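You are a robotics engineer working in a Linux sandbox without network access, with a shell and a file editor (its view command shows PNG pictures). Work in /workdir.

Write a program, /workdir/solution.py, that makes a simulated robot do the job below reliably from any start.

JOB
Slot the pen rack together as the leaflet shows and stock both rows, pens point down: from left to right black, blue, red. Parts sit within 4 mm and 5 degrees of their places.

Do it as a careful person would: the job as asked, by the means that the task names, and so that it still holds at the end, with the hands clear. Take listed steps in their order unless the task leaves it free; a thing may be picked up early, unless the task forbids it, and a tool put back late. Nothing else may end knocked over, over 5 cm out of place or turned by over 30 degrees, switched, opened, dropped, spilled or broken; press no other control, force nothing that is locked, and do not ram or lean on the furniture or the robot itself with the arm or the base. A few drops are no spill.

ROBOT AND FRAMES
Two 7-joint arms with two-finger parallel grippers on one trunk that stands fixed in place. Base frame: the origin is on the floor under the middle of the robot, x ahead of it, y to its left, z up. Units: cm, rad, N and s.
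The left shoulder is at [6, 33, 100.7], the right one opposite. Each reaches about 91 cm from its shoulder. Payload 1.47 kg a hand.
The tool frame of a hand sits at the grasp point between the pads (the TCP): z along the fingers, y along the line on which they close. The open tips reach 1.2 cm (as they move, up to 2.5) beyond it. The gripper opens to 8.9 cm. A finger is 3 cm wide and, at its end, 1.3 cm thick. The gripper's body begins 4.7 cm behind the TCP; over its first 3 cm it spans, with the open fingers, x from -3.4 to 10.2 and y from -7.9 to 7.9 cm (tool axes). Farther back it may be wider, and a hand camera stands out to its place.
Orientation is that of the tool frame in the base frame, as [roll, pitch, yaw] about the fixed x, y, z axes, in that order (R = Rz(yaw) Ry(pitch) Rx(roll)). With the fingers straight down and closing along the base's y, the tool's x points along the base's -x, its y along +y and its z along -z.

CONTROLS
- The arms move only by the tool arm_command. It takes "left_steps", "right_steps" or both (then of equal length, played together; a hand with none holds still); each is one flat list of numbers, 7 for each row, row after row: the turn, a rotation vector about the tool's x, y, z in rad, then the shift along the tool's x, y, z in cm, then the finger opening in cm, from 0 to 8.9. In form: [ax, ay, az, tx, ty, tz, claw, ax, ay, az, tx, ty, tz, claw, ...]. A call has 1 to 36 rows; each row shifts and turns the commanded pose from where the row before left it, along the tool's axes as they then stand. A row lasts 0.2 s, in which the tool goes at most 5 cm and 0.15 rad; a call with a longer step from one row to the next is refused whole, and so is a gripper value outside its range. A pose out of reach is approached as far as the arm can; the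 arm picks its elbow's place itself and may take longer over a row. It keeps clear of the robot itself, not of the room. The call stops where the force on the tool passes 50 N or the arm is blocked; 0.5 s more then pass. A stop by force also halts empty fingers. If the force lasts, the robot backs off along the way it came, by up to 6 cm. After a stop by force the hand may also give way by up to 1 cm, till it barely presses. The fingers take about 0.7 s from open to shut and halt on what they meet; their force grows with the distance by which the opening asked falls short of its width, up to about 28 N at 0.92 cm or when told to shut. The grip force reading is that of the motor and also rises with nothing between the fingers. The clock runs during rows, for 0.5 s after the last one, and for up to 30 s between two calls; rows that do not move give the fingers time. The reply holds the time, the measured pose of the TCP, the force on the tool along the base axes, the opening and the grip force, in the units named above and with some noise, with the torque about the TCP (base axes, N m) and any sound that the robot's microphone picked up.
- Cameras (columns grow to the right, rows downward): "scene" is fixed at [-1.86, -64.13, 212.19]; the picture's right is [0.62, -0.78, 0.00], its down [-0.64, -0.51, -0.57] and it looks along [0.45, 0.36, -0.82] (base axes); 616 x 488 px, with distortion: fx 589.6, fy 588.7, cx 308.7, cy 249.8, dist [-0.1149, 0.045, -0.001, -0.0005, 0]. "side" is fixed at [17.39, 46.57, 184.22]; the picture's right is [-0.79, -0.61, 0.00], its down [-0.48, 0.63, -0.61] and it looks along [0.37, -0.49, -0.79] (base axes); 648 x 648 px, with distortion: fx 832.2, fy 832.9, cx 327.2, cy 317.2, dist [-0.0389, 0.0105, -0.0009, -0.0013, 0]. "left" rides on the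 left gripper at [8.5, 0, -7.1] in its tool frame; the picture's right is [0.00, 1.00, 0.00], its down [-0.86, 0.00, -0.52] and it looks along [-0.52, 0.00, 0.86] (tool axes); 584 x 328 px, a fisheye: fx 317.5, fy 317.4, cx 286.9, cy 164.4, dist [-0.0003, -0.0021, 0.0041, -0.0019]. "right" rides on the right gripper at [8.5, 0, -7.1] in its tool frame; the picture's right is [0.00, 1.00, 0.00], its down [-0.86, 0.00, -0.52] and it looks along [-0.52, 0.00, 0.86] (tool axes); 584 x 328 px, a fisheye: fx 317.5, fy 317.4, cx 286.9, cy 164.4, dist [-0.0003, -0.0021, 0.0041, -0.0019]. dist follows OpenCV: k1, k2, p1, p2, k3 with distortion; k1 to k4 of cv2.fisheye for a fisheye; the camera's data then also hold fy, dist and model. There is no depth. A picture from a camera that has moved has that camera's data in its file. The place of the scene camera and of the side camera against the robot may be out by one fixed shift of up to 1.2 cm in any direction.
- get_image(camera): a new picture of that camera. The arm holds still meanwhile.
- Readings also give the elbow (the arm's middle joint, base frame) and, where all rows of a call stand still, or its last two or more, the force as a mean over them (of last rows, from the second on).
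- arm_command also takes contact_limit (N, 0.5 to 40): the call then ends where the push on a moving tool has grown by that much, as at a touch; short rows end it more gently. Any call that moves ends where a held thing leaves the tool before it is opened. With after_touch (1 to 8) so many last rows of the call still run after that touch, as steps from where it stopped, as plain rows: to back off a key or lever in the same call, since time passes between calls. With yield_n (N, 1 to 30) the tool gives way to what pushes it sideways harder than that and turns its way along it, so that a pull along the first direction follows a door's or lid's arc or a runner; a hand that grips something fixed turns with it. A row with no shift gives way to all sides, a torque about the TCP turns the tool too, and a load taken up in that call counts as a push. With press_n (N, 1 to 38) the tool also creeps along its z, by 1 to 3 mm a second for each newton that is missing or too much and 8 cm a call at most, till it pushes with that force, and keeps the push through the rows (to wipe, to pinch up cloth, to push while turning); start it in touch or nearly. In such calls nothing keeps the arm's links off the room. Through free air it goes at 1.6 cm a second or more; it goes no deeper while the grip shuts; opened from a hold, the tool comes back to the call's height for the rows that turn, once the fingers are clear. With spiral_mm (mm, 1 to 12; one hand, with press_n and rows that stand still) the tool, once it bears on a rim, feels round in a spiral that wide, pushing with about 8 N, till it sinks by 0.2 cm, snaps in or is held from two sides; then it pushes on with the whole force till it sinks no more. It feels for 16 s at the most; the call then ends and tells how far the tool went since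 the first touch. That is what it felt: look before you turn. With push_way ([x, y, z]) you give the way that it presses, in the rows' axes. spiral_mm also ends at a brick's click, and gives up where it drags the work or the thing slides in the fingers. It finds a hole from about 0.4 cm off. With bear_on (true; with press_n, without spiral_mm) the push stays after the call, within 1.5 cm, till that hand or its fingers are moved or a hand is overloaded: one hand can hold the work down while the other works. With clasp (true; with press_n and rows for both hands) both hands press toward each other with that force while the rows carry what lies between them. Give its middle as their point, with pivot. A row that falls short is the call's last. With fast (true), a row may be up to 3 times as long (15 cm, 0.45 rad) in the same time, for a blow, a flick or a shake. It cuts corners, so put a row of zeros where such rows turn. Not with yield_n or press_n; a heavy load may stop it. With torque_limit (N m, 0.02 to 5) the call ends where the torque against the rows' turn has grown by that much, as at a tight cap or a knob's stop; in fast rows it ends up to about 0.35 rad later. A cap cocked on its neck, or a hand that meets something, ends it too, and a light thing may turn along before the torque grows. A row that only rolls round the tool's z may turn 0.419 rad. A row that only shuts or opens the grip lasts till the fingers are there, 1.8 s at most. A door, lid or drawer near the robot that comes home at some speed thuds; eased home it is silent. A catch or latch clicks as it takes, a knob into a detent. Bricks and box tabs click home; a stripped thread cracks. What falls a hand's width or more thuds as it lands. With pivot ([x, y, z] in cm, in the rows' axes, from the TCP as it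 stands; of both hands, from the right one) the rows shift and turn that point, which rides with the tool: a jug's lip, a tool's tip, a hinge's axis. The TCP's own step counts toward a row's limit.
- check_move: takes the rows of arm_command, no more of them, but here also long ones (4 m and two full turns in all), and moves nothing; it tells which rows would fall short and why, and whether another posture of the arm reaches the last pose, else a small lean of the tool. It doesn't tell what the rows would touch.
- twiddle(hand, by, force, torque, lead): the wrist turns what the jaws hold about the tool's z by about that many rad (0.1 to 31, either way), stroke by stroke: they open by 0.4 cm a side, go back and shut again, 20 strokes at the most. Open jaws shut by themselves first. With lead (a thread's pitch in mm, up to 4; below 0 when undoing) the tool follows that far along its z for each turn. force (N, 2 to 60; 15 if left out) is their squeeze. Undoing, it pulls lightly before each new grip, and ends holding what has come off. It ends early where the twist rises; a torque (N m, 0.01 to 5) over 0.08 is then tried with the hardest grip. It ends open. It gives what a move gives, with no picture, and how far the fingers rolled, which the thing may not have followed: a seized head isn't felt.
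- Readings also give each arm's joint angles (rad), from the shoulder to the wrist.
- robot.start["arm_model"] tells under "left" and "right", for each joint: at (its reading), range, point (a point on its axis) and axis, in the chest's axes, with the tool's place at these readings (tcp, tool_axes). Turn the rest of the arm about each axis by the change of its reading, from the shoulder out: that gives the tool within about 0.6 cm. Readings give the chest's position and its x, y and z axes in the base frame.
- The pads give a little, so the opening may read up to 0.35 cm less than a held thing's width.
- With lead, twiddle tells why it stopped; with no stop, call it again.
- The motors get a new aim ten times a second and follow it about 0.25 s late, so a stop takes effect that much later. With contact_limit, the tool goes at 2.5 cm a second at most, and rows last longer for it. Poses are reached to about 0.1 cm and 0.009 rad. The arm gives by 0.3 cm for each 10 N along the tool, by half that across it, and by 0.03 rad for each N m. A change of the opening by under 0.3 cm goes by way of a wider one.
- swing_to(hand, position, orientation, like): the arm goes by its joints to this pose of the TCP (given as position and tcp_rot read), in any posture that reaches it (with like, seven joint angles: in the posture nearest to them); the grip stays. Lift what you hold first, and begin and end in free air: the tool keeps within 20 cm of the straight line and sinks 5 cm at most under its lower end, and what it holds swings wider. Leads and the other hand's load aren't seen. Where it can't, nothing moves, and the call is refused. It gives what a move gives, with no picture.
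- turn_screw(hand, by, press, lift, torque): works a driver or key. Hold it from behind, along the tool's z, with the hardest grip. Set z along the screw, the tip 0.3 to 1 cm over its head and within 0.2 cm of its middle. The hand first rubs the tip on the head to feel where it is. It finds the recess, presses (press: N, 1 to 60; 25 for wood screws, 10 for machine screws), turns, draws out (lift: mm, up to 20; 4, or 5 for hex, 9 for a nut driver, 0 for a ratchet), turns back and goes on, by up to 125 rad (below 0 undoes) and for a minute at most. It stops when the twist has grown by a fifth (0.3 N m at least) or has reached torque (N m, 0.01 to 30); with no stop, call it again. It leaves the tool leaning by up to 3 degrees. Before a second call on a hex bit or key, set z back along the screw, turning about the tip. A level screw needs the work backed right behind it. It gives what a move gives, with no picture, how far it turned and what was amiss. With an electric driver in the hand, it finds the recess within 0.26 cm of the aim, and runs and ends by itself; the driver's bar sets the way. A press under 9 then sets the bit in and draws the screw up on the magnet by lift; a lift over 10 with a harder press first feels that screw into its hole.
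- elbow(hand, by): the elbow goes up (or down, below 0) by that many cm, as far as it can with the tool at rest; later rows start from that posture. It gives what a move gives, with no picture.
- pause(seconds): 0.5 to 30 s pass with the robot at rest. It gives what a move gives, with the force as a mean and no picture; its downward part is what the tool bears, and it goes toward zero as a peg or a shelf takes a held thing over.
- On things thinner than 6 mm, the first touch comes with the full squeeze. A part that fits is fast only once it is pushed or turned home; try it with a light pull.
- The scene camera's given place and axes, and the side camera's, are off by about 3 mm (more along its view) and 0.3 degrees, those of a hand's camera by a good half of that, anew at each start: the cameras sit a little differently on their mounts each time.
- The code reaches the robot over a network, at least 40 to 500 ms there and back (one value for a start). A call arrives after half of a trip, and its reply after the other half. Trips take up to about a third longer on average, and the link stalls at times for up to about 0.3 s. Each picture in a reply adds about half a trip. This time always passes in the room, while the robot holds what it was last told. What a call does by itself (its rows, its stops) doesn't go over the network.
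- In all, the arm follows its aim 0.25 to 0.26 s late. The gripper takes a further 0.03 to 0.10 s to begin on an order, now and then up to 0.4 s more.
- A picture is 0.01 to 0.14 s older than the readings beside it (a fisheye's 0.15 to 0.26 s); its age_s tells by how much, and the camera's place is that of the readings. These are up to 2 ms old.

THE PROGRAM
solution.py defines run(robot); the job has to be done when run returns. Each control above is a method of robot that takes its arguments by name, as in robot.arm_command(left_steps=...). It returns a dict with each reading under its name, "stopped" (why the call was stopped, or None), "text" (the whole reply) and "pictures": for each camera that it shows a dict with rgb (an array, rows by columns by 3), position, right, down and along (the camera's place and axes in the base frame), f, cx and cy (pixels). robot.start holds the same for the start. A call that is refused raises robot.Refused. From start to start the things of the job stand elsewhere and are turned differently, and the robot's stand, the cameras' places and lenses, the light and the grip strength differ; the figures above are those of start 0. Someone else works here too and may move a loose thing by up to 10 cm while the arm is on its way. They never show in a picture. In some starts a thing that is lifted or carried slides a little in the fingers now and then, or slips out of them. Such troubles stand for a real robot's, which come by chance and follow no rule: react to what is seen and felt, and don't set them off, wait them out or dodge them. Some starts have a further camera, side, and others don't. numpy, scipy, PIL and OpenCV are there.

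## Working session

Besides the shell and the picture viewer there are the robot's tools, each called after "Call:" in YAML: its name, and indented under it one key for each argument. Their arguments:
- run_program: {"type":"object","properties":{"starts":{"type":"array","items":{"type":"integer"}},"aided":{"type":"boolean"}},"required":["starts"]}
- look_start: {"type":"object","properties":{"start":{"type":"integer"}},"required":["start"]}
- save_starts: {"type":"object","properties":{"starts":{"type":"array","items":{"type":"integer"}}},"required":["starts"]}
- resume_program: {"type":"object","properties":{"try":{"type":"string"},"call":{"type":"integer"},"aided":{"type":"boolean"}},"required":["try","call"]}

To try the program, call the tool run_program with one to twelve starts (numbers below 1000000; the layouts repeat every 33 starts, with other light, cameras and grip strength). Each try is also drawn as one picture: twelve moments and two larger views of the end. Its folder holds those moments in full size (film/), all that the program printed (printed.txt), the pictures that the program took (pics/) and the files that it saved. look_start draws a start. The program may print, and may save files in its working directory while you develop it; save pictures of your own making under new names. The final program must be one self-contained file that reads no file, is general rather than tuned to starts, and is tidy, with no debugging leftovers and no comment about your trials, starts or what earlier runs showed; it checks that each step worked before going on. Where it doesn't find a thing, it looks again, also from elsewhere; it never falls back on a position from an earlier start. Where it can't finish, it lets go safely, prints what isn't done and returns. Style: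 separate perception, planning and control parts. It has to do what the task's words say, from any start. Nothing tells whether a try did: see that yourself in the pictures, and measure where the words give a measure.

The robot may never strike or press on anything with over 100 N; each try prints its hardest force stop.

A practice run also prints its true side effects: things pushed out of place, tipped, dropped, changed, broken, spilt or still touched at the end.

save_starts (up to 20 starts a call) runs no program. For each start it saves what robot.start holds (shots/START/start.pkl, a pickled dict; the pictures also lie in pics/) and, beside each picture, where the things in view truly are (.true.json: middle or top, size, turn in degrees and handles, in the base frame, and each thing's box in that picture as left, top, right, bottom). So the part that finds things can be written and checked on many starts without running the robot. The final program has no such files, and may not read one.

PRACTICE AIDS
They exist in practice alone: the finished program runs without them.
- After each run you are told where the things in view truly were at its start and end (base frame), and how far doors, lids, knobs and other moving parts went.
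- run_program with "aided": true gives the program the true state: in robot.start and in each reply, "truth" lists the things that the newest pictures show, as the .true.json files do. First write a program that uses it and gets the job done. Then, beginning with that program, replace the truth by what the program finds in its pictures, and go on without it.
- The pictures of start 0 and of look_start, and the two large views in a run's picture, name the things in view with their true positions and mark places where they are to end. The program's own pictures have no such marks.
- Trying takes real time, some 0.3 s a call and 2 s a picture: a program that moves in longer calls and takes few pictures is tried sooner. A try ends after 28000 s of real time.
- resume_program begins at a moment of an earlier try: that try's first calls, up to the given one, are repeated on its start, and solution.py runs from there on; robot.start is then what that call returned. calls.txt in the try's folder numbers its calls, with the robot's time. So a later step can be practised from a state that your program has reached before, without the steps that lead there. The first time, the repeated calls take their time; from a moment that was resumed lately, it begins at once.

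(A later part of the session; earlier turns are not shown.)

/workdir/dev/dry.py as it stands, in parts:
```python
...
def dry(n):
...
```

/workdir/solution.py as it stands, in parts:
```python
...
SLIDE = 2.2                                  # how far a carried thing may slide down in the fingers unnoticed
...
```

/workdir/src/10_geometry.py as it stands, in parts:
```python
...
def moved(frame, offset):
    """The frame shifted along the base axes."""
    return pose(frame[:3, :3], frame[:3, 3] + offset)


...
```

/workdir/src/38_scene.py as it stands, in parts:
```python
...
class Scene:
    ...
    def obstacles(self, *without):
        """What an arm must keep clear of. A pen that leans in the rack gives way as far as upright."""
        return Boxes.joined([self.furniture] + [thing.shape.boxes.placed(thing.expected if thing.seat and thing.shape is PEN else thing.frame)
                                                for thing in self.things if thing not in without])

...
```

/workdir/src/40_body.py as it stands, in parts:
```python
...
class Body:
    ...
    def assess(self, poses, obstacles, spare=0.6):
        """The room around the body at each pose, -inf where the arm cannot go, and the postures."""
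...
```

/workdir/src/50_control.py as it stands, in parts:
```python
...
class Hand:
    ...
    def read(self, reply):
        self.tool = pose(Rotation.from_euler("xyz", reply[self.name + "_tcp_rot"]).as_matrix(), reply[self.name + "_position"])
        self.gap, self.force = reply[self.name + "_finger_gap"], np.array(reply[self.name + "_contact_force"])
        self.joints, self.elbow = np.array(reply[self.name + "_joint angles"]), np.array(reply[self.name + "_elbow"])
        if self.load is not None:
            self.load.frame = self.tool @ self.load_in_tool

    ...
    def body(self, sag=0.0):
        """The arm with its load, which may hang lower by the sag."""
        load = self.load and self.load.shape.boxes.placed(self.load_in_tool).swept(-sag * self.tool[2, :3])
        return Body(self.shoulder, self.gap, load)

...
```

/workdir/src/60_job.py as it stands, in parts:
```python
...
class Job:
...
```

```bash
cd /workdir && cat src/60_job.py
```

```text
# ======================================================================
# The job
# ======================================================================

# Where to try in turn against an opening as seen, in cm along the base's x and y.
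PROBES = [(0, 0), (0, 0), (0, 0.05), (0, -0.05), (0.06, 0), (0, 0.1), (0, -0.1), (-0.06, 0), (0, 0.15), (0, -0.15),
          (0.12, 0.04), (-0.12, -0.04), (0, 0.2), (0, -0.2)]
POISED, CAUGHT, ENGAGED = -0.27, 0.35, 0.6   # depths of an end that is just over its opening, just in it and safely in it
HANDY = 0.4                                  # the least rating of a transfer that can be relied on
MOST_TROUBLES = 4


class Job:
    def __init__(self, robot):
        self.hands = Hand(robot, "left"), Hand(robot, "right")
        self.hands[0].other, self.hands[1].other = self.hands[::-1]
        self.scene, self.calibrated, self.seen_from = Scene(), False, []

    # -------------------------------------------------- getting about

    def obstacles(self, hand):
        return Boxes.joined([self.scene.obstacles(hand.load), hand.other.boxes().grown(2.0), hand.other.reserved])

    def route(self, hand, goal):
        """A load stays over the work place if it can, with room under it to slide."""
        obstacles, area = self.obstacles(hand), np.array([stand.frame[:3, 3] for stand in self.scene.stands.values()])
        for sag, margins in ((SLIDE, (1.8, 0.8)), (SLIDE / 2, (0.8,)), (0, (0.8, 0.3))) if hand.load else ():
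            with contextlib.suppress(Blocked):
                return plan_route(hand.body(sag), hand.aim, goal, obstacles, margins, area)
            note('no route with sag', sag)
        return plan_route(hand.body(), hand.aim, goal, obstacles)

    def travel(self, hand, goal):
        route = self.route(hand, goal)
        if not hand.can_pass(route):
            raise Blocked(f"the {hand.name} arm cannot follow its route")
        hand.go(*route, step=4.5 if hand.load is None else 2.5)
        hand.trim(0.7)
        note(hand.name[0], 'travel', len(route), rpy(hand.tool), 'q', hand.joints)

    def above(self, hand, tool, most=SLIDE + 0.8):
        """The pose as far over a tool pose, up to a limit, as the hand can go straight."""
        steps = np.array([moved(tool, up * Z) for up in np.linspace(0, most, 7)])
        room = hand.body().assess(steps, self.obstacles(hand), 0.3)[0]
        return steps[max(0, np.cumprod(room > min(room[0] - 0.15, 0.3)).sum() - 1)]

    def park(self, hand, yielding=True):
        """Take a hand up and back, and its elbow to the top; if the other arm is in the way, that goes first."""
        home = hand_pose((41, hand.side * 42, 111), 0)
        try:
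            if gap_between(hand.aim, home)[0] > 1.0:
                self.travel(hand, home)
        except Blocked:
            if not yielding:
                raise
            self.park(hand.other, False)
            self.travel(hand, home)
        if abs(hand.joints[2]) > 0.3 and hand.load is None:
            hand.swing(home)
            note('swung', hand.joints)

    def wake(self):
        """Bring both hands from wherever they start to above the table."""
        for hand in self.hands:
            hand.opening = WIDE_OPEN
            above = moved(hand.aim, max(0, 111 - hand.aim[2, 3]) * Z)
            hand.go(above, pose(above[:3, :3], (50, hand.side * 30, 111)), step=4.5)
            hand.swing(hand_pose((63, hand.side * 19, 108), 0, 25))

    def withdraw(self, hand):
        """After trouble, take a hand gently straight up until it is clear of everything."""
        if hand.load is None and hand.opening == 0:
            hand.grip(hand.gap + 0.3)
        steps = np.array([moved(hand.aim, up * Z) for up in np.arange(0, 9, 0.5)])
        room = hand.body().assess(steps, self.obstacles(hand), 0.1)[0]
        target = steps[np.minimum(room, 1.0).argmax()]
        if gap_between(hand.aim, target)[0] > 0.1:
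            hand.feel(target, limit=8.0, step=0.3)

    # -------------------------------------------------- looking

    def nearest_hand(self, thing):
        return min(self.hands, key=lambda hand: np.linalg.norm(thing.frame[:3, 3] - hand.shoulder))

    def overview(self):
        """Pictures of the whole work place, each time from a little elsewhere."""
        views = []
        for hand in self.hands:
            for x, y, azimuth, tilt in ((63, 19, 0, 25), (68, 31, -25, 48)):
                offset = RANDOM.uniform((-3, -1, 0), (1, 3, 3)) * bool(self.scene.views) + 3 * Z * (hand.load is not None)
                with contextlib.suppress(Blocked):
                    self.travel(hand, hand_pose(((x, y, 108) + offset) * [1, hand.side, 1], hand.side * azimuth, tilt))
                views.append(hand.look())
        return views

    def survey(self):
        views = self.overview()
        self.scene.survey(views)
        if any(hand.load is not None for hand in self.hands):
            return
        stores = [self.scene.stands[HOLDER], self.scene.stands[PEN_BLOCK]]
        for stand in stores:
            self.scene.take_stock(stand, views)
        if not self.calibrated:
            self.calibrate()
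        for stand in stores:
            parts, hand = self.scene.carried_by(stand), self.nearest_hand(stand)
            if parts:
                self.park(hand.other)
                closer = views + self.inspect(hand, parts, 2, views)
                self.scene.take_stock(stand, closer)
                self.scene.confirm(stand, closer)

    def inspect(self, hand, things, count=1, known=(), with_mount=False, lowest=91.0):
        """Pictures from the places where the hand's camera adds most to what the known views tell about the things."""
        targets, views = {thing: Boxes.joined([self.scene.boxes(thing), hand.other.boxes()]) for thing in things}, []
        for _ in range(count):
            options = plan_viewpoints(hand.body(), hand.camera, hand.aim, targets, [*known, *views], self.obstacles(hand), with_mount, lowest)
            for option in options[:12]:
                with contextlib.suppress(Blocked):
                    self.travel(hand, option)
                    break
                note('blocked', rpy(option))
            views.append(hand.look())
        return views

    def calibrate(self):
        """Find how each hand's camera sits on its mount, from pictures of the base from all round."""
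        base, views = self.scene.base, []
        for hand in self.hands:
            self.park(hand.other)
            views += self.inspect(hand, [base], 3, with_mount=True)
        cameras = [hand.camera for hand in self.hands]
        errors, fit = [camera.error for camera in cameras], Fit(BASE, base.frame, views, STANDING, self.scene.boxes(base), free=cameras)
        note('calib', rpy(fit.frame), fit.hits, fit.counts, [tw(hand.camera.error) for hand in self.hands])
        if fit.support < CLEARLY_SEEN:
            cameras[0].error, cameras[1].error = errors
            raise Trouble("the base is not where it was")
        self.scene.relocate(base, fit.frame)
        self.calibrated = True

    # -------------------------------------------------- taking and putting down

    def best_transfer(self, parts, goals, drop, extra=Boxes(), without=()):
        return max((Transfer(hand, part, goals, drop, Boxes.joined([extra, self.scene.obstacles(part, *without)]))
                    for part in parts for hand in self.hands), key=lambda transfer: transfer.rating)

    def pick(self, transfer, errand):
        hand, part, grasp, rise = transfer.hand, transfer.part, transfer.grasp, RISE[transfer.part.shape]
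        note('pick', part.name, hand.name, round(transfer.rating, 2), rpy(grasp.tool), grasp.width)
        if transfer.rating == -np.inf:
            raise Trouble(f"no hand can take the {part.name} to its place")
        self.park(hand.other)
        if abs(hand.joints[2]) > 0.6:
            self.park(hand)
        views = self.inspect(hand, [part])
        self.measure_loose(part, views)
        hand.grip(grasp.opening)
        self.travel(hand, moved(transfer.tool, (rise + 1.5 * (part.shape is SIDE)) * Z))
        self.measure_loose(part, views + [hand.look()])
        goal = transfer.tool
        up = Z if part.shape is PLATE else (goal @ inverse(grasp.tool))[:3, 2]
        if part.shape is PLATE:
            hand.settle(moved(goal, 0.8 * Z), rounds=3)
        else:
            hand.settle(moved(goal, (hand.aim[2, 3] - goal[2, 3]) * up))
        hand.feel(goal, step=0.1 if part.shape is PLATE else 0.45)
        note('at', tw(inverse(goal) @ hand.tool))
        if hand.tool[2, 3] - goal[2, 3] > (0.25 if part.shape is PLATE else 0.5):
            raise Trouble(f"the fingers met something on the way to the {part.name}")
        hand.grip(0.0)
        note('gripped', hand.gap, hand.force, tw(inverse(goal) @ hand.tool))
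        if abs(hand.gap - grasp.width) > 0.3:
            hand.grip(grasp.opening)
            raise Trouble(f"the fingers did not close on the {part.name}")
        offset = as_twist(inverse(hand.tool @ grasp.pinch) @ goal @ grasp.pinch) * [1, 0, 1, 0, 1, 0]      # the pads centre the rest
        part.frame = hand.tool @ grasp.pinch @ as_frame(offset) @ inverse(grasp.tool @ grasp.pinch)
        part.carrier, part.grasp, hand.errand = None, grasp, errand
        hand.hold(part)
        lifted = moved(hand.aim, rise * up)
        hand.go(lifted, self.above(hand, lifted), step=0.8)
        if part.shape is not PEN:
            self.measure_load(hand, [hand.look()])

    def measure_loose(self, part, views):
        """Make sure of a part that is to be taken, and of the stand that it is in."""
        if part.carrier is not None:
            self.scene.confirm(part.carrier, views, needed=False)
        self.scene.confirm(part, views)
        if part.shape is PEN and pen_colour(part.frame, views, self.scene.boxes(part)) not in (part.colour, None):
            raise Trouble(f"the pen is not {part.colour} after all")

    def measure_load(self, hand, views):
        self.scene.confirm(hand.load, views)
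        hand.hold(hand.load)

    def release(self, hand):
        """Open the fingers and take them up and away."""
        opening, part = hand.load.grasp.opening, hand.let_go()
        hand.grip(opening)
        hand.go(moved(hand.aim, 0.8 * Z), step=0.2)
        hand.go(moved(hand.aim, (2.0 if part.shape is PLATE else 4.0) * Z), step=1.0)

    def standing_sides(self):
        return Boxes.joined(SIDE.boxes.placed(self.scene.base.frame @ seat.frame) for seat in STEPS[0])

    def handy_places(self, plate):
        """Places on the bare table from which a plate can go to either seat once the side panels stand, and their costs."""
        base, places, grasps = self.scene.base.frame, self.scene.bare_places(), GRASPS[PLATE]
        later, ratings = Boxes.joined([self.standing_sides(), self.scene.obstacles(plate)]), np.full(len(places), -np.inf)
        for hand in self.hands:
            placing = np.min([rate_strokes(hand.shoulder, grasps, with_spins(PLATE, [base @ seat.frame]), seat.hover, later).max(1)
                              for seat in STEPS[1]], 0) / 2 - [grasp.cost for grasp in grasps]
            easy = np.argsort(-placing)[:12:3]
            taking = rate_strokes(hand.shoulder, [grasps[index] for index in easy], with_spins(PLATE, places), RISE[PLATE], later)
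            ratings = np.maximum(ratings, (taking / 2 + placing[easy, None]).reshape(len(easy), -1, 2).max((0, 2)))
        costs = np.linalg.norm(places[:, :3, 3] - base[:3, 3], axis=1) / 50 - ratings
        best = np.argsort(costs)[:min(250, (ratings > HANDY + 0.15).sum())]
        return places[best], costs[best]

    def plate_to_stage(self):
        """A transfer to a handier place for a plate that the side panels would put out of reach, or None."""
        sides, base = self.scene.loose(SIDE), self.scene.base.frame
        for plate in sorted(self.scene.loose(PLATE), key=lambda plate: -plate.frame[0, 3]):
            rating = min(self.best_transfer([plate], [base @ seat.frame], seat.hover, self.standing_sides(), sides).rating
                         for seat in STEPS[1])
            note('later', rpy(plate.frame), round(rating, 2))
            places = self.handy_places(plate)[0] if rating < HANDY else ()
            if len(places):
                transfer = self.best_transfer([plate], places, RISE[PLATE])
                if transfer.rating > rating:
                    return transfer
        return None

    def lay_down(self, hand):
        """Put the held plate on the bare table."""
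        plate = hand.load
        goal = best_goal(hand, *self.handy_places(plate), RISE[PLATE], self.scene.obstacles(plate))
        self.travel(hand, self.above(hand, hand.tool_for(moved(goal, RISE[PLATE] * Z))))
        self.measure_load(hand, [hand.look()])
        hand.feel(hand.tool_for(moved(goal, 0.7 * Z)), step=0.45)
        hand.feel(hand.tool_for(moved(goal, -0.3 * Z)), step=0.12)
        note('laid', rpy(plate.frame))
        if plate.frame[2, 3] - goal[2, 3] > 0.4:
            raise Trouble("the plate met something on its way to the table")
        plate.frame = upright(plate.frame, TABLE_Z + SHEET / 2)
        self.release(hand)
        self.scene.confirm(plate, [hand.look()], needed=False)

    def fetch(self, seats):
        """Pick up the part for the seat that is hardest to fill; before the side panels, the plates that must make way."""
        staging = self.plate_to_stage() if seats == STEPS[0] else None
        if staging is not None:
            return self.pick(staging, None)
        transfers = {}
        for seat in seats:
            parts = self.scene.loose(seat.shape, seat.colour)
            if not parts:
                raise Trouble(f"no part for the {seat.name} is to be seen")
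            transfers[seat] = self.best_transfer(parts, [self.scene.base.frame @ seat.frame], seat.hover)
        seat = min(seats, key=lambda seat: transfers[seat].rating)
        return self.pick(transfers[seat], seat)

    # -------------------------------------------------- putting parts in

    def measure_rack(self, hand, seat, anew):
        """Look with both hands at the held part and at the way into its seat; if asked, the free hand finds a new place first."""
        rack, views = [self.scene.part_in(guide) for guide in seat.guides if guide] or [self.scene.base], [hand.look()]
        if anew:
            self.seen_from += self.inspect(hand.other, [hand.load] + rack, 1, views + self.seen_from, lowest=82.0)
        views.append(self.seen_from[-1] if anew else hand.other.look())
        self.scene.measure_rack(views)
        self.measure_load(hand, views)

    def peck(self, hand, seat, turned, depths, probe):
        """Try to get the first end of the held part that is still out into its opening."""
        home, lead, ends = self.scene.base.frame @ seat.frame, int((depths < CAUGHT).argmax()), apply(inverse(turned), seat.ends)
        targets, order = self.scene.mouths(seat), np.arange(len(ends))
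        inward = (-0.4, 0.04)[lead] * (seat.shape is SIDE)       # a corner first finds the groove well short of its end
        targets[lead:] += home[:3, :3] @ (PROBES[probe] + (0,) + inward * X)
        start = np.where(order < lead, np.minimum(depths, ENGAGED), max(seat.entry - seat.clear, min(depths[lead], 0)) + POISED)
        start = start + (order > lead) * (POISED - ENGAGED)
        finish = np.where(order > lead, POISED, ENGAGED)
        above, inside = (hand.tool_for(line_up(home @ turned, ends, targets - np.outer(each, Z), lead)) for each in (start, finish))
        if probe:
            hand.trim(0.25)
        hand.settle(*[moved(hand.aim, 0.15 * Z)] * (probe > 0), above, rounds=1 if probe or lead else 3)
        hand.feel(inside, limit=2.0, step=0.25 if seat.shape is PEN else 0.07)
        note('peck', lead, probe, (apply(hand.load.frame, ends) - self.scene.mouths(seat)).dot(home[:3, :3]).ravel(), hand.force)

    def push_home(self, hand, seat, turned, limit):
        home = self.scene.base.frame @ seat.frame @ turned
        if hand.load.frame[2, 3] - home[2, 3] > 0.6:
            hand.feel(hand.tool_for(moved(home, 0.4 * Z)), limit=limit, step=0.3 if seat.shape is PEN else 0.15)
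        hand.feel(hand.tool_for(moved(home, -0.4 * Z)), limit=limit, step=0.1)
        note('home', limit, tw(inverse(home) @ hand.load.frame), hand.force)

    def insert(self, hand, seat, turned):
        """Lower the held part into its seat, one end after the other, looking before each move."""
        part = hand.load
        ends, probes, limits = apply(inverse(turned), seat.ends), [0] * len(seat.ends), [3.0, 5.0, 8.0, 12.0]
        for attempt in range(30):
            self.measure_rack(hand, seat, anew=attempt % 7 == 6)
            depths = (self.scene.mouths(seat) - apply(part.frame, ends))[:, 2]
            lead = int((depths < CAUGHT).argmax())
            note('depths', depths)
            if depths.min() > seat.entry - 0.3 and len(limits) < 4:
                return
            if depths.min() >= CAUGHT and limits:
                self.push_home(hand, seat, turned, limits.pop(0))
            elif depths.min() < CAUGHT and probes[lead] < len(PROBES):
                self.peck(hand, seat, turned, depths, probes[lead])
                probes[lead] += 1
            else:
                break
        raise Trouble(f"the {seat.name} does not go in")

    def fill(self, hand, seat):
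        part, home = hand.load, self.scene.base.frame @ seat.frame
        goal = best_goal(hand, [home], [0.0], seat.hover, self.scene.obstacles(part))
        self.park(hand.other)
        self.travel(hand, self.above(hand, hand.tool_for(moved(goal, seat.hover * Z))))
        hand.reserved, self.seen_from = hand.boxes(0.5).swept((goal - part.frame)[2, 3] * Z).grown(0.5), []
        try:
            self.measure_rack(hand, seat, anew=True)
            home = self.scene.base.frame @ seat.frame
            goal = min(with_spins(part.shape, [home]), key=lambda frame: gap_between(frame, part.frame)[1])
            self.travel(hand, hand.tool_for(moved(goal, seat.hover * Z)))
            self.insert(hand, seat, inverse(home) @ goal)
        finally:
            hand.reserved = Boxes()
        part.carrier, part.seat, part.place = self.scene.base, seat, seat.frame @ inverse(home) @ goal
        self.release(hand)
        views = [each.look() for each in self.hands]
        self.scene.measure_rack(views)
        self.scene.measure(part, views, UNSEATED)
        note('SEATED', seat.name, *self.scene.misfit(part, seat))

    # -------------------------------------------------- the whole job

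    def build(self):
        while self.scene.open_seats():
            hand = next((hand for hand in self.hands if hand.load is not None), None)
            if hand is None:
                self.fetch(self.scene.open_seats())
            elif hand.errand is None:
                self.lay_down(hand)
            else:
                self.fill(hand, hand.errand)

    def audit(self):
        """Look the rack over from both sides."""
        parts, views = self.scene.carried_by(self.scene.base), []
        for hand in self.hands:
            self.park(hand.other)
            views += self.inspect(hand, parts, 2, views)
        self.scene.measure_rack(views)
        for part in parts:
            seen = self.scene.measure(part, views, UNSEATED)
            note('AUDIT', part.seat.name, seen, *self.scene.misfit(part, part.seat), part.colour and pen_colour(part.frame, views, self.scene.boxes(part)))

    def work(self):
        self.wake()
        for _ in range(MOST_TROUBLES):
            try:
                for hand in self.hands:
                    self.withdraw(hand)
                self.survey()
                self.build()
                self.audit()
                break
            except Trouble as trouble:
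                note('TROUBLE', trouble)
                print(f"Trouble: {trouble}. Looking again.")
        for hand in self.hands:
            self.park(hand)


def run(robot):
    Job(robot).work()
```

```bash
cd /workdir && python3 dev/build.py && cat dev/build.py && cat dev/dry.py && cat /tmp/dry_all.txt | cut -c1-200 | tail -40
```

```text
"""build.py [exp.py] [--replay RUN CALL] [--final]"""
import sys,glob
a=sys.argv[1:]; src=''.join(open(f).read() for f in sorted(glob.glob('/workdir/src/*.py')))
if '--final' in a: open('/workdir/solution.py','w').write(src.rstrip()+'\n'); sys.exit()
rep=()
if '--replay' in a: i=a.index('--replay'); rep=(f'/workdir/runs/{a[i+1]}/log.pkl',int(a[i+2])); a=a[:i]+a[i+3:]
out='/workdir/solution.py'
if '--out' in a: i=a.index('--out'); out=a[i+1]; a=a[:i]+a[i+2:]
open(out,'w').write(src+''.join(open(f).read()+'\n' for f in a)+f'REPLAY={rep!r}\n'+open('/workdir/dev/tail.py').read())
"""Offline dry run of the whole job with an ideal robot and ideal sight: dry.py [layouts]"""
_n=__name__; __name__='x'
exec(open('/workdir/dev/p1.py').read())
import traceback,copy
START=pickle.load(open('/workdir/runs/013_start1/log.pkl','rb'))[0][2]
class Fake:
    Refused=type('Refused',(Exception,),{})
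    def __init__(s): s.start=START; s.T={h:toolof(START,h) for h in SH}; s.gap={h:8.9 for h in SH}; s.t=0; s.width=0; s.pics=0; s.calls=0
    def reply(s):
        o={'stopped':None,'text':''}; s.calls+=1
        for h,T in s.T.items():
            P=Posture(SH[h],T[None]); e=(3*P.frames[0,2,:3,3]-SH[h])/2
            o.update({h+'_position':T[:3,3],h+'_tcp_rot':Rotation.from_matrix(T[:3,:3]).as_euler('xyz'),h+'_finger_gap':s.gap[h],h+'_contact_force':np.zeros(3),h+'_joint angles':np.zeros(7),h+'_elbow':e})
        return o
    def arm_command(s,**k):
        for h in SH:
            for r in np.reshape(k.get(h+'_steps',[]),(-1,7)):
                assert np.linalg.norm(r[:3])<=.15 and np.linalg.norm(r[3:6])<=5
                s.T[h]=s.T[h]@pose(turn(r[:3]),r[3:6]); s.gap[h]=r[6] or s.width; s.t+=max(.2,np.linalg.norm(r[3:6])/2.5*('contact_limit' in k))
        s.t+=.8; return s.reply()
    def swing_to(s,hand,position,orientation,like): s.T[hand]=pose(Rotation.from_euler('xyz',orientation).as_matrix(),position); s.t+=3; return s.reply()
    def check_move(s,**k): return {'text':''}
    def pause(s,**k): return s.reply()
    def get_image(s,camera):
        C=s.T[camera]@CAMERA; s.pics+=1
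        return {'pictures':{camera:dict(START['pictures'][camera],position=C[:3,3],right=C[:3,0],down=C[:3,1],along=C[:3,2])}}
LOG=[]
def note(*a):
    if a[0]=='pick': LOG.append(f'{a[1][:2]}:{a[2][0]}{a[3]:.1f}')
    if a[0]=='TROUBLE': LOG.append('TROUBLE '+' '.join(f.name for f in traceback.extract_tb(a[1].__traceback__)[2:]))
    if a[0]=='laid': LOG.append(str(a[1][[0,1,5]].round()))
    if globals().get('DEBUG'): print(*a)
def dry(n):
    R=Fake(); J=Job(R); S=J.scene=scene_of(n); LOG.clear(); t=time.process_time()
    for h in J.hands: h.camera_offset=0
    S.measure=lambda *a,**k:True; S.measure_rack=lambda *a:None; S.survey=S.take_stock=lambda *a,**k:None; J.calibrated=True; S.furniture=furniture(*S.base.frame[:2,3]); globals()['pen_colour']=lambda *a:None; globals()['MOST_TROUBLES']=1
    rest=S.loose(PLATE)[0].frame.copy(); rest[:3,3]=np.mean([p.frame[:3,3] for p in S.loose(PLATE)],0); rest[2,3]=74
    def maps(views,colour,height,others):
        g=plan_grid(74.2); F=np.array([shift(*p) for p in g.reshape(-1,3)])
        ok=Boxes.joined([others,Boxes([rest],[(5.6,5.7,1)])]).gaps(F,np.zeros(3),1.0).reshape(g.shape[:2])>.5
        return None,ok&(g[...,0]>S.base.frame[0,3]-13.5)&(g[...,1]>S.base.frame[1,3]-43)&(g[...,1]<58)
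    globals()['plan_maps']=maps
    pk=J.pick
    def pick(tr,e): R.width=tr.grasp.width; pk(tr,e)
    J.pick=pick; r='ok'
    try: J.work()
    except Exception as e: r=repr(e)+' '+' '.join(f.name for f in traceback.extract_tb(e.__traceback__)[2:])
    if globals().get('DEBUG') and r!='ok': traceback.print_exc()
    return f'{n:2d} {r} sim {R.t:.0f} cpu {time.process_time()-t:.0f} pics {R.pics} calls {R.calls} '+' '.join(LOG)
if _n=='__main__':
    import multiprocessing as mp; dry.__module__='__main__'; N=[int(a) for a in sys.argv[1:]] or range(33); DEBUG=False
    with mp.get_context('fork').Pool(2) as P:
        for s in P.imap(dry,N): print(s,flush=True)
 0 ok sim 191 cpu 11 pics 43 calls 72 si:l0.4 si:l-0.1 ho:r0.7 TROUBLE fill travel route plan_route
 1 ok sim 671 cpu 67 pics 159 calls 259 si:l1.2 si:l0.3 ho:r1.1 ho:r0.7 he:l1.5 pe:r1.3 pe:r0.8 pe:l0.8 pe:r1.4 pe:r1.1 pe:l1.3
 2 ok sim 674 cpu 56 pics 159 calls 256 si:l1.2 si:l0.3 ho:r1.4 ho:l0.9 he:l1.5 pe:r1.3 pe:r0.8 pe:l0.8 pe:r1.4 pe:r1.1 pe:r1.2
 3 ok sim 682 cpu 57 pics 159 calls 257 si:l0.4 si:l0.1 ho:r1.4 ho:r1.2 he:l1.5 pe:r1.0 pe:r0.8 pe:l0.8 pe:r1.2 pe:r1.1 pe:r1.2
 4 ok sim 713 cpu 63 pics 169 calls 285 ho:l0.3 [ 82.  36. -40.] ho:l0.9 [ 72.  52. 100.] si:l1.1 si:l0.3 ho:l1.1 ho:l1.1 he:l1.3 pe:r1.2 pe:r0.8 pe:l0.9 pe:r1.4 pe:r1.1 pe:l1.2
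 5 ok sim 678 cpu 63 pics 164 calls 270 ho:l0.6 [ 85.  44. -20.] si:l1.2 si:l0.3 ho:l1.1 ho:l1.1 he:l1.4 pe:l1.3 pe:r0.7 pe:r0.8 pe:r1.2 pe:r1.2 pe:l1.3
 6 ok sim 731 cpu 64 pics 169 calls 286 ho:l0.2 [ 57. -21.  -0.] ho:l0.6 [ 84.  16. -20.] si:l1.0 si:l-0.0 ho:l1.1 ho:l1.1 he:l1.3 pe:l1.2 pe:r0.8 pe:r1.0 pe:r1.1 pe:r1.1 pe:l1.2
 7 ok sim 651 cpu 53 pics 159 calls 255 si:l0.7 si:l0.1 ho:r1.0 ho:r0.9 he:l0.8 pe:l0.9 pe:r0.8 pe:r1.0 pe:r1.1 pe:r0.8 pe:r1.2
 8 ok sim 676 cpu 54 pics 159 calls 256 si:l1.2 si:l0.3 ho:r1.3 ho:r1.1 he:l1.3 pe:r1.3 pe:r0.8 pe:r0.7 pe:r1.3 pe:r1.1 pe:r1.2
 9 ok sim 624 cpu 54 pics 159 calls 255 si:l1.2 si:l0.3 ho:l1.3 ho:l1.3 he:l1.7 pe:l1.0 pe:r0.6 pe:r1.0 pe:r1.2 pe:r0.9 pe:r1.3
10 ok sim 680 cpu 52 pics 164 calls 271 ho:l0.7 [ 57. -23.  -0.] si:l1.0 si:l0.3 ho:l1.2 ho:l0.9 he:l1.0 pe:r0.9 pe:r0.8 pe:l1.0 pe:l1.1 pe:r1.2 pe:r1.3
11 ok sim 644 cpu 55 pics 159 calls 253 si:l0.1 si:l-0.1 ho:r1.0 ho:r0.4 he:l0.3 pe:r1.0 pe:r0.8 pe:l1.0 pe:r0.9 pe:r1.1 pe:r1.3
12 ok sim 674 cpu 58 pics 159 calls 259 si:l1.2 si:l0.3 ho:l1.3 ho:l1.1 he:l1.7 pe:r1.1 pe:r0.8 pe:l0.8 pe:r1.3 pe:r1.1 pe:r1.2
13 ok sim 646 cpu 59 pics 159 calls 255 si:l1.0 si:l0.2 ho:r1.3 ho:r1.1 he:l1.4 pe:r1.3 pe:r0.8 pe:l0.9 pe:r0.9 pe:r1.2 pe:r1.2
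14 ok sim 670 cpu 56 pics 159 calls 257 si:l0.7 si:l0.1 ho:l1.4 ho:l0.7 he:l1.5 pe:r1.0 pe:r0.8 pe:l0.9 pe:r1.2 pe:r1.2 pe:r1.2
15 ok sim 665 cpu 60 pics 159 calls 255 si:l1.2 si:l0.3 ho:r1.4 ho:r1.0 he:l1.5 pe:r1.2 pe:r0.8 pe:l0.8 pe:r1.3 pe:r1.1 pe:r1.2
16 ok sim 707 cpu 67 pics 164 calls 272 ho:l1.2 [ 69.  32. -80.] si:l0.6 si:l0.3 ho:l1.2 ho:r1.2 he:l0.6 pe:r1.2 pe:r0.7 pe:l0.9 pe:r1.1 pe:r1.1 pe:r1.3
17 ok sim 635 cpu 72 pics 159 calls 254 si:l1.2 si:l0.3 ho:l1.3 ho:l0.8 he:l1.7 pe:r1.3 pe:r0.8 pe:r0.8 pe:r1.4 pe:l1.2 pe:l1.2
18 ok sim 651 cpu 62 pics 159 calls 256 si:l0.9 si:l0.3 ho:r0.9 ho:r0.9 he:l1.5 pe:r1.3 pe:r0.8 pe:l0.7 pe:r0.9 pe:r1.2 pe:r1.2
19 ok sim 661 cpu 62 pics 159 calls 258 si:l1.0 si:l0.3 ho:r1.4 ho:r1.4 he:l1.4 pe:r1.2 pe:r0.7 pe:l0.9 pe:r1.2 pe:r1.2 pe:r1.2
20 ok sim 640 cpu 59 pics 159 calls 255 si:l1.0 si:l0.3 ho:l1.3 ho:l1.0 he:l1.7 pe:r0.9 pe:l0.9 pe:l1.0 pe:r1.2 pe:r1.2 pe:r1.3
21 ok sim 693 cpu 57 pics 164 calls 271 ho:r0.6 [ 64. -36.  60.] si:l0.8 si:l0.1 ho:r1.1 ho:r0.8 he:r0.8 pe:r1.0 pe:r0.8 pe:l0.8 pe:r1.2 pe:r1.2 pe:r1.3
22 ok sim 720 cpu 77 pics 169 calls 285 ho:l1.0 [65. 52. 80.] ho:l1.2 [ 85.  42. -20.] si:l0.9 si:l0.3 ho:l1.1 ho:l1.1 he:l1.3 pe:r1.2 pe:r0.8 pe:r0.8 pe:r1.4 pe:l1.2 pe:l1.3
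23 ok sim 631 cpu 55 pics 159 calls 254 si:l1.0 si:l0.3 ho:r1.4 ho:r0.9 he:l1.4 pe:r1.2 pe:r0.9 pe:r0.9 pe:r1.4 pe:r1.2 pe:r1.3
24 ok sim 650 cpu 54 pics 159 calls 255 si:l0.7 si:l0.1 ho:r0.7 ho:r0.5 he:l0.8 pe:r1.3 pe:r0.8 pe:l0.9 pe:r1.2 pe:r1.2 pe:r1.3
25 ok sim 656 cpu 60 pics 159 calls 255 si:l1.2 si:l0.3 ho:r1.1 ho:r0.8 he:l1.5 pe:r1.1 pe:r0.8 pe:l0.8 pe:r1.2 pe:r1.0 pe:r1.2
26 ok sim 653 cpu 58 pics 159 calls 258 si:l0.7 si:l-0.1 ho:r1.3 ho:l0.9 he:l1.1 pe:r1.2 pe:l0.8 pe:l1.0 pe:r1.4 pe:r1.2 pe:r1.2
27 ok sim 685 cpu 61 pics 159 calls 258 si:l0.8 si:l0.3 ho:r1.3 ho:r1.3 he:l1.2 pe:r0.9 pe:r0.8 pe:l0.9 pe:r1.1 pe:r1.1 pe:r1.3
28 ok sim 638 cpu 84 pics 159 calls 254 si:l1.1 si:l0.2 ho:l1.2 ho:r0.7 he:l1.6 pe:r1.3 pe:r0.8 pe:r0.8 pe:r1.4 pe:l1.2 pe:l1.2
29 ok sim 634 cpu 72 pics 159 calls 254 si:l0.7 si:l0.1 ho:l0.8 ho:l0.3 he:l0.8 pe:r1.0 pe:r0.7 pe:r0.9 pe:r1.2 pe:r1.1 pe:r1.2
30 ok sim 656 cpu 91 pics 159 calls 254 si:l1.2 si:l0.3 ho:l1.4 ho:l1.1 he:l1.5 pe:r1.1 pe:r0.8 pe:l0.8 pe:r1.3 pe:r1.1 pe:r1.2
31 ok sim 669 cpu 90 pics 159 calls 256 si:l1.2 si:l0.2 ho:r1.3 ho:l0.8 he:l1.3 pe:r1.2 pe:r0.8 pe:l0.8 pe:r1.3 pe:r1.1 pe:r1.2
32 ok sim 653 cpu 78 pics 159 calls 255 si:l0.8 si:l0.3 ho:r1.1 ho:r1.1 he:l1.2 pe:r1.2 pe:l0.8 pe:l1.0 pe:r1.4 pe:r1.2 pe:r1.2
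Trouble: there is no free way for the arm. Looking again.
```

```bash
cd /workdir && cat dev/tail.py && cat dev/load.py && cat dev/s1.py && cat dev/e_drop.py && cat /tmp/ed.py
```

```text
# ---------------------------------------------------------------- development harness
import pickle, time, sys, traceback, os
np.set_printoptions(precision=2, suppress=True, linewidth=170)
class EndOfLog(BaseException): pass
class Recorder:
    def __init__(s, robot, replay=None, upto=0):
        s.robot=robot; s.Refused=robot.Refused if robot else type('Refused',(Exception,),{})
        s.old=pickle.load(open(replay,'rb'))[:upto+1] if replay else []
        s.start=s.old[0][2] if s.old else robot.start
        s.log=[('start',{},s.start)]; s.time=0; s.truth=s.start.get('truth')
    def __getattr__(s,n):
        def f(**k):
            i=len(s.log)
            if i<len(s.old):
                m,k0,o=s.old[i]
                if m!=n or k0.keys()!=k.keys(): raise EndOfLog(f'replay differs at {i}: {m} {list(k0)} vs {n} {list(k)}')
                if 'refused' in o: s.log.append((n,k,o)); raise s.Refused(o['refused'])
            else:
                if s.robot is None: raise EndOfLog('end')
                try: o=getattr(s.robot,n)(**k)
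                except s.Refused as e:
                    s.log.append((n,k,{'refused':str(e)})); raise
            s.log.append((n,k,o)); s.time=o.get('time',s.time)
            if 'truth' in o: s.truth=o['truth']
            return o
        return f
REC=None
NOTES=None
def note(*a):
    print(f'[{len(REC.log)-1} {REC.time:.0f}s]',*a,file=NOTES or sys.stdout,flush=True)
def rpy(F): return np.r_[F[:3,3],Rotation.from_matrix(F[:3,:3]).as_euler('xyz',degrees=True)]
def tw(F): t=as_twist(F); return np.r_[t[:3],np.degrees(t[3:])]
def extra(o): return ' | '.join(l for l in o['text'].split('\n') if not l.startswith(('left_','right_','time','chest','left joints','right joints')))[:400]
_call=Hand.call
def call(self,control,**k):
    o=_call(self,control,**k); opts={a:b for a,b in k.items() if not a.endswith('_steps') and control=='arm_command'}
    if opts or o.get('stopped') or extra(o) or VERBOSE: note(self.name[0],control[:5],opts,self.tool[:3,3],'F',self.force,'gap',self.gap,extra(o))
    return o
Hand.call=call
VERBOSE=False
_run=globals().get('main_run') or run
def run(robot,replay=REPLAY):
    global REC,NOTES
    if robot: NOTES=open('notes.txt','w')
    REC=Recorder(robot,*replay); t=time.process_time()
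    try: _run(REC)
    except EndOfLog as e: print('ENDOFLOG',e)
    except Exception: traceback.print_exc(file=NOTES or sys.stdout); print(traceback.format_exc()[-300:])
    finally:
        note('cpu',round(time.process_time()-t))
        if robot: pickle.dump(REC.log,open('log.pkl','wb'))
import pickle,json,glob,sys,time
for f in sorted(glob.glob('/workdir/src/*.py')): exec(compile(open(f).read(),f,'exec'))
def note(*a):
    if globals().get('DEBUG'): print(*a)
def rpy(F): return np.r_[F[:3,3],Rotation.from_matrix(F[:3,:3]).as_euler('xyz',degrees=True)]
def tw(F): t=as_twist(F); return np.r_[t[:3],np.degrees(t[3:])]
np.set_printoptions(precision=2,suppress=True,linewidth=170)
SH={'left':np.array([6,33,100.7]),'right':np.array([6,-33,100.7])}
def toolof(o,h): return pose(Rotation.from_euler('xyz',o[h+'_tcp_rot']).as_matrix(),o[h+'_position'])
def layout(n):
    T={}
    for f in glob.glob(f'/workdir/shots/{n}/pics/*.true.json'):
        for t in json.load(open(f))['things']:
            if 'yaw' in t: T[(t['name'],tuple(t['centre']))]=t
    g=lambda nm:sorted([t for t in T.values() if t['name']==nm],key=lambda t:t['centre'][0])
    F=lambda t,z,a:shift(t['centre'][0],t['centre'][1],z)@spin(Z,t['yaw']+a)
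    L=dict(plates=[F(t,75.45,90) for t in g('hole plate')],header=F(g('header panel')[0],74.6,90),sides=[F(t,74.6,90) for t in g('side panel')],pens=[F(t,74.6,0) for t in g('click pen')])
    L['base']=[F(t,74,90) for t in g('pen rack base')]; L['block']=[F(t,74,90) for t in g('pen block')]
    return L,T
def xya(F): return np.r_[F[:3,3],heading(F[:3,0])]
def logviews(run):
    l=pickle.load(open(f'/workdir/runs/{run}/log.pkl','rb')); out=[];last=l[0][2]; st=last
    cams={c:Camera(p) for c,p in st['pictures'].items()}
    off={h:(toolof(st,h)@CAMERA)[:3,3]-st['pictures'][h]['position'] for h in SH}
    for i,(n,k,o) in enumerate(l):
        if 'time' in o: last=o
        if n=='get_image':
            for c,p in o['pictures'].items():
                v=View(cams[c],moved(camera_pose(p),off.get(c,0)),Boxes.joined(Body(SH[h],last[h+'_finger_gap']).boxes(toolof(last,h),np.array(last[h+'_elbow'])) for h in SH),p['rgb']); v.name=c; v.read=last; v.truth=o.get('truth'); v.call=i; out.append(v)
    return out,cams,l
def drawfit(fits,vi=0,scale=3,crop=True):
    v=fits[0].outlines[vi].view
    im=cv2.resize(np.clip(v.image[...,::-1],0,255).astype(np.uint8),None,fx=scale,fy=scale,interpolation=cv2.INTER_CUBIC); U=[]
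    for f in fits:
        o=f.outlines[vi]; u=v.project(apply(f.frame,o.points)); U.append(u)
        for a,ok,m in zip(u,o.found,f.misses[vi]):
            cv2.circle(im,tuple(((a+.5)*scale-.5).round().astype(int)),1,(0,255,0) if ok and abs(m)<.9 else (0,0,255),-1)
    U=np.vstack(U)
    if crop and len(U):
        a=np.maximum((U.min(0)-12)*scale,0).astype(int); b=((U.max(0)+12)*scale).astype(int); im=im[a[1]:b[1],a[0]:b[0]]
    return im
def sheet(ims,path,width=1900):
    x=y=h=0; pos=[]
    for im in ims:
        if x+im.shape[1]>width and x: x=0;y+=h;h=0
        pos.append((x,y)); x+=im.shape[1]+4; h=max(h,im.shape[0]+4)
    out=np.zeros((y+h,max(p[0]+im.shape[1] for p,im in zip(pos,ims)),3),np.uint8)
    for (x,y),im in zip(pos,ims): out[y:y+im.shape[0],x:x+im.shape[1]]=im
    cv2.imwrite(path,out)
def flatten(v,F,x0,x1,z0,z1,y,res=0.02,ax='xz'):
    a,b=np.meshgrid(np.arange(x0,x1,res),np.arange(z1,z0,-res)); c=0*a+y
    P=np.stack({'xz':[a,c,b],'yz':[c,a,b],'yx':[b,a,c]}[ax],-1)
    im=np.ascontiguousarray(np.clip(v.colours(v.project(apply(F,P)))[...,::-1],0,255).astype(np.uint8))
    for x in np.arange(np.ceil(x0),x1):
        cv2.putText(im,f'{x:.0f}',(int((x-x0)/res),12),0,.4,(0,255,255))
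        for z in np.arange(np.ceil(z0),z1): cv2.circle(im,(int((x-x0)/res),int((z1-z)/res)),1,(0,255,255),-1)
    for z in np.arange(np.ceil(z0),z1): cv2.putText(im,f'{z:.0f}',(0,int((z1-z)/res)),0,.4,(0,255,255))
    return im
"""s1.py START..: stray search on run 022"""
exec(open('/workdir/dev/load.py').read())
SHP={v:k for k,v in NAMES.items()}
def load(s,run='022'):
    views,cams,l=logviews(f'{run}_start{s}'); T,E=pickle.load(open(f'/workdir/runs/{run}_start{s}/scene.pkl','rb'))
    cams['left'].error,cams['right'].error=E; S=Scene()
    for nm,F,col,car,pl in T:
        t=S.add(SHP[nm],F,car and S.stands[SHP[car]],pl); t.colour=col
        if SHP[nm] in(BASE,HOLDER,PEN_BLOCK): S.stands[SHP[nm]]=t
    p=[i for i,(n,k,o) in enumerate(l) if n=='pause'][-1]
    return S,[v for v in views if v.call>p]
def draw(fit,views):
    ims=[]
    for i in np.argsort(-fit.counts)[:3]:
        im=drawfit([fit],i,2); k=230/max(im.shape[:2]); ims.append(cv2.resize(im,None,fx=k,fy=k,interpolation=cv2.INTER_AREA))
    return ims
def one(s):
    S,views=load(s); views=views[:NV]; out=''; ims=[]
    for th in S.things:
        if th.carrier: S.measure(th,views)
    table=table_map(views[:4],S.boxes())
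    for shape,col in [(SIDE,None),(PLATE,None),(HEADER,None)]+[(PEN,c) for c in COLOURS]:
        if S.missing(shape,col):
            t=time.process_time(); fit=find_stray(shape,col,views,S.things,table)
            if fit is None: out+=f'{s} {NAMES[shape]} {col} none\n'; continue
            c=apply(fit.frame,{SIDE:(0,0,6.2),PLATE:(0,0,0),HEADER:(0,0,6.25),PEN:(0,0,7.1)}[shape])
            tr=min((x for v in views for x in v.truth if NAMES[shape] in x['name'] and 'pen r' not in x['name'] and 'block' not in x['name']),key=lambda x:np.linalg.norm(x['centre']-c))
            out+=f'{s} {NAMES[shape]} {col} {c} slant {slant(fit.frame[:3,2]):.0f} true {tr["centre"]} {tr.get("tilt")} sup {fit.support:.2f} n {fit.counts.sum()} cpu {time.process_time()-t:.0f}\n'
            ims+=draw(fit,views)
            if fit.support>.5: S.add(shape,fit.frame).colour=col
    return out,ims
NV=12
if __name__=='__main__':
    import multiprocessing as mp
    a=sys.argv[1:]
    if a and a[0][0]=='v': NV=int(a.pop(0)[1:])
    if a and a[0]=='d': DEBUG=a.pop(0)
    ims=[]
    with mp.get_context('fork').Pool(2) as P:
        for o,i in P.imap(one,[int(x) for x in a] or [1,2,5,8,12,13,18,19,23,28]): print(o,end='',flush=True); ims+=i
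    sheet(ims,'/workdir/v/a.png')

def main_run(robot):
    import random
    J=Job(robot); S=J.scene; rnd=random.Random(int(abs(robot.start['left_position'][0])*1000+abs(robot.start['right_position'][1])*77777))
    J.wake(); J.survey(); known=[]
    def drop(seat):
        parts=S.loose(seat.shape,seat.colour); home=S.base.frame@seat.frame
        tr=J.best_transfer(parts,[home],seat.hover); hand=tr.hand; J.pick(tr,seat)
        goal=best_goal(hand,[home],[0.],seat.hover,S.obstacles(hand.load))
        P=hand.through(J.route(hand,J.above(hand,hand.tool_for(moved(goal,seat.hover*Z)))),2.5)
        k=rnd.randrange(1,len(P)); w=hand.load.grasp.width; part=hand.let_go(); S.things.remove(part)
        hand.send(P[:k]); hand.opening=w+1.2; hand.send([P[k],P[k],P[k],P[k]])
        note('DROP',part.name,part.colour,k,len(P),rpy(hand.tool))
        hand.go(J.above(hand,hand.aim,8)); J.park(hand)
    flat=rnd.choice([SEATS[0],SEATS[1],SEATS[0],SEATS[2],SEATS[3],SEATS[4]])
    for seat in (rnd.choice(SEATS[5:]),flat):
        try: drop(seat)
        except Trouble as e: note('TROUBLE',e)
    robot.pause(seconds=2)
    note('LOOK'); views=J.overview()
    for st in (HOLDER,PEN_BLOCK):
        hand=J.nearest_hand(S.stands[st]); J.park(hand.other); views+=J.inspect(hand,S.carried_by(S.stands[st]),2,views,lowest=95)
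    for hand in J.hands:
        J.park(hand.other); views+=J.inspect(hand,[S.base],2,views,lowest=95)
    pickle.dump(([(t.name,t.frame,t.colour,t.carrier and t.carrier.name,t.place) for t in S.things],[h.camera.error for h in J.hands]),open('scene.pkl','wb'))
def sub(f,a,b,n=1):
    f='/workdir/src/'+f; s=open(f).read(); assert s.count(a)>=1,(f,a); open(f,'w').write(s.replace(a,b) if n==0 else s.replace(a,b,n))
def between(f,a,b,new):
    f='/workdir/src/'+f; s=open(f).read(); i=s.index(a); j=s.index(b,i) if b else len(s); open(f,'w').write(s[:i]+new+s[j:])
```

```bash
cd /workdir && cat > /tmp/t0.py <<'EOF'
__name__='x'
exec(open('/workdir/dev/dry.py').read())
DEBUG=True
_ab=Job.above
def ab(self,hand,tool,most=SLIDE+.8):
    steps = np.array([moved(tool, up * Z) for up in np.linspace(0, most, 7)])
    room = hand.body().assess(steps, self.obstacles(hand), 0.3)[0]
    print('above',room)
    return _ab(self,hand,tool,most)
Job.above=ab
_pr=plan_route
def plan_route(body,start,goal,obs,*a):
    print('route rooms',body.assess(np.array([start,goal]),obs,.1)[0],a[:1])
    return _pr(body,start,goal,obs,*a)
print(dry(0))
EOF
OMP_NUM_THREADS=1 python3 /tmp/t0.py 2>&1 | tail -32
```

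```text
route rooms [4.   2.06] ()
trim [-0.  0. -0.] [-0. -0.  0.]
r travel 1 [ 83.95 -20.76  80.52 180.   -22.5   -8.  ] q [0. 0. 0. 0. 0. 0. 0.]
trim [ 0.  0. -0.] [-0. -0.  0.]
trim [0. 0. 0.] [-0. -0.  0.]
trim [0. 0. 0.] [-0. -0.  0.]
at [-0.  0. -0.  0.  0. -0.]
gripped 3.9700000000000006 [0. 0. 0.] [-0.  0. -0.  0.  0. -0.]
above [2.23 2.25 2.43 2.62 2.82 3.01 3.2 ]
above [1.2  1.2  1.2  1.2  1.2  1.68 2.18]
route rooms [2.8 1.2] ((1.8, 0.8),)
trim [-0. -0.  0.] [-0. -0.  0.]
r travel 3 [ 62.08 -14.32  88.   180.   -22.5    0.  ] q [0. 0. 0. 0. 0. 0. 0.]
route rooms [4.   2.16] ()
trim [-0.  0. -0.] [-0.  0. -0.]
l travel 2 [  64.45    1.81   91.38 -115.55   17.29  175.17] q [0. 0. 0. 0. 0. 0. 0.]
route rooms [-0.86 -0.01] ((1.8, 0.8),)
no route with sag 2.2
route rooms [-0.86  0.5 ] ((0.8,),)
no route with sag 1.1
route rooms [-0.86  1.2 ] ((0.8, 0.3),)
no route with sag 0
route rooms [-0.86  1.2 ] ()
TROUBLE there is no free way for the arm
Trouble: there is no free way for the arm. Looking again.
route rooms [2.16 4.  ] ()
trim [0. 0. 0.] [ 0.  0. -0.]
l travel 2 [  41.   42.  111. -180.    0.   -0.] q [0. 0. 0. 0. 0. 0. 0.]
route rooms [1.2 4. ] ((1.8, 0.8),)
trim [0. 0. 0.] [ 0. -0.  0.]
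r travel 1 [ 41. -42. 111. 180.  -0.   0.] q [0. 0. 0. 0. 0. 0. 0.]
 0 ok sim 191 cpu 16 pics 43 calls 72 si:l0.4 si:l-0.1 ho:r0.7 TROUBLE fill travel route plan_route plan_route
```

```bash
cd /workdir && ls -la --time-style=full-iso runs/02*/notes.txt runs/02*/log.pkl | awk '{print $5,$7,$9}' | cut -c1-80; tail -qn1 runs/020*/notes.txt; df -h /workdir | tail -1; nproc
```

```text
91998185 14:10:00.327418771 runs/020_start12/log.pkl
69961 14:10:00.187418771 runs/020_start12/notes.txt
16898654 13:53:56.431418771 runs/020_start14/log.pkl
10387 13:53:56.412108021 runs/020_start14/notes.txt
100798230 14:13:35.715418771 runs/020_start15/log.pkl
78649 14:13:35.575418771 runs/020_start15/notes.txt
106094196 14:16:28.203418771 runs/020_start3/log.pkl
80136 14:16:28.016552295 runs/020_start3/notes.txt
83811149 14:11:39.555418771 runs/020_start8/log.pkl
63108 14:11:39.408540723 runs/020_start8/notes.txt
97820894 14:11:02.995418771 runs/020_start9/log.pkl
75325 14:11:02.856180264 runs/020_start9/notes.txt
12765997 14:38:55.503418771 runs/021_start1/log.pkl
8383 14:38:55.483418771 runs/021_start1/notes.txt
12757005 14:40:02.155418771 runs/021_start12/log.pkl
8055 14:40:02.141078382 runs/021_start12/notes.txt
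12769078 14:40:45.959418771 runs/021_start13/log.pkl
8285 14:40:45.943418771 runs/021_start13/notes.txt
12761469 14:39:32.767418771 runs/021_start17/log.pkl
8170 14:39:32.735418771 runs/021_start17/notes.txt
12758017 14:40:03.427418771 runs/021_start18/log.pkl
8183 14:40:03.411706178 runs/021_start18/notes.txt
12759645 14:39:28.551418771 runs/021_start19/log.pkl
8345 14:39:28.511418771 runs/021_start19/notes.txt
12762750 14:39:14.507418771 runs/021_start2/log.pkl
8344 14:39:14.495418771 runs/021_start2/notes.txt
12756333 14:40:09.155418771 runs/021_start23/log.pkl
8077 14:40:09.135418771 runs/021_start23/notes.txt
12765653 14:39:00.231418771 runs/021_start26/log.pkl
8361 14:39:00.211418771 runs/021_start26/notes.txt
12756544 14:39:01.195418771 runs/021_start28/log.pkl
8078 14:39:01.179418771 runs/021_start28/notes.txt
12770976 14:38:55.067418771 runs/021_start5/log.pkl
8290 14:38:55.043418771 runs/021_start5/notes.txt
12758138 14:40:37.383418771 runs/021_start8/log.pkl
8192 14:40:37.367418771 runs/021_start8/notes.txt
21027895 14:49:47.887418771 runs/022_start1/log.pkl
12333 14:49:47.831647557 runs/022_start1/notes.txt
21616495 14:50:23.919418771 runs/022_start12/log.pkl
12344 14:50:23.855418771 runs/022_start12/notes.txt
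21632484 14:51:10.307418771 runs/022_start13/log.pkl
12612 14:51:10.280254266 runs/022_start13/notes.txt
21631531 14:50:23.979418771 runs/022_start18/log.pkl
12247 14:50:23.938684326 runs/022_start18/notes.txt
21620743 14:50:07.203418771 runs/022_start19/log.pkl
12444 14:50:07.172722700 runs/022_start19/notes.txt
21617733 14:50:13.731418771 runs/022_start2/log.pkl
12400 14:50:13.699856546 runs/022_start2/notes.txt
21613655 14:50:00.135418771 runs/022_start23/log.pkl
12317 14:50:00.089607716 runs/022_start23/notes.txt
21620121 14:50:45.559418771 runs/022_start28/log.pkl
12558 14:50:45.529919805 runs/022_start28/notes.txt
21635207 14:50:32.379418771 runs/022_start5/log.pkl
12375 14:50:32.337096525 runs/022_start5/notes.txt
21617714 14:49:48.699418771 runs/022_start8/log.pkl
12453 14:49:48.667140008 runs/022_start8/notes.txt
[498 807s] cpu 100
[102 188s] cpu 49
[546 927s] cpu 166
[585 1078s] cpu 247
[470 901s] cpu 157
[518 805s] cpu 109
/dev/vda        252G  4.1G   78G   5% /
2
```

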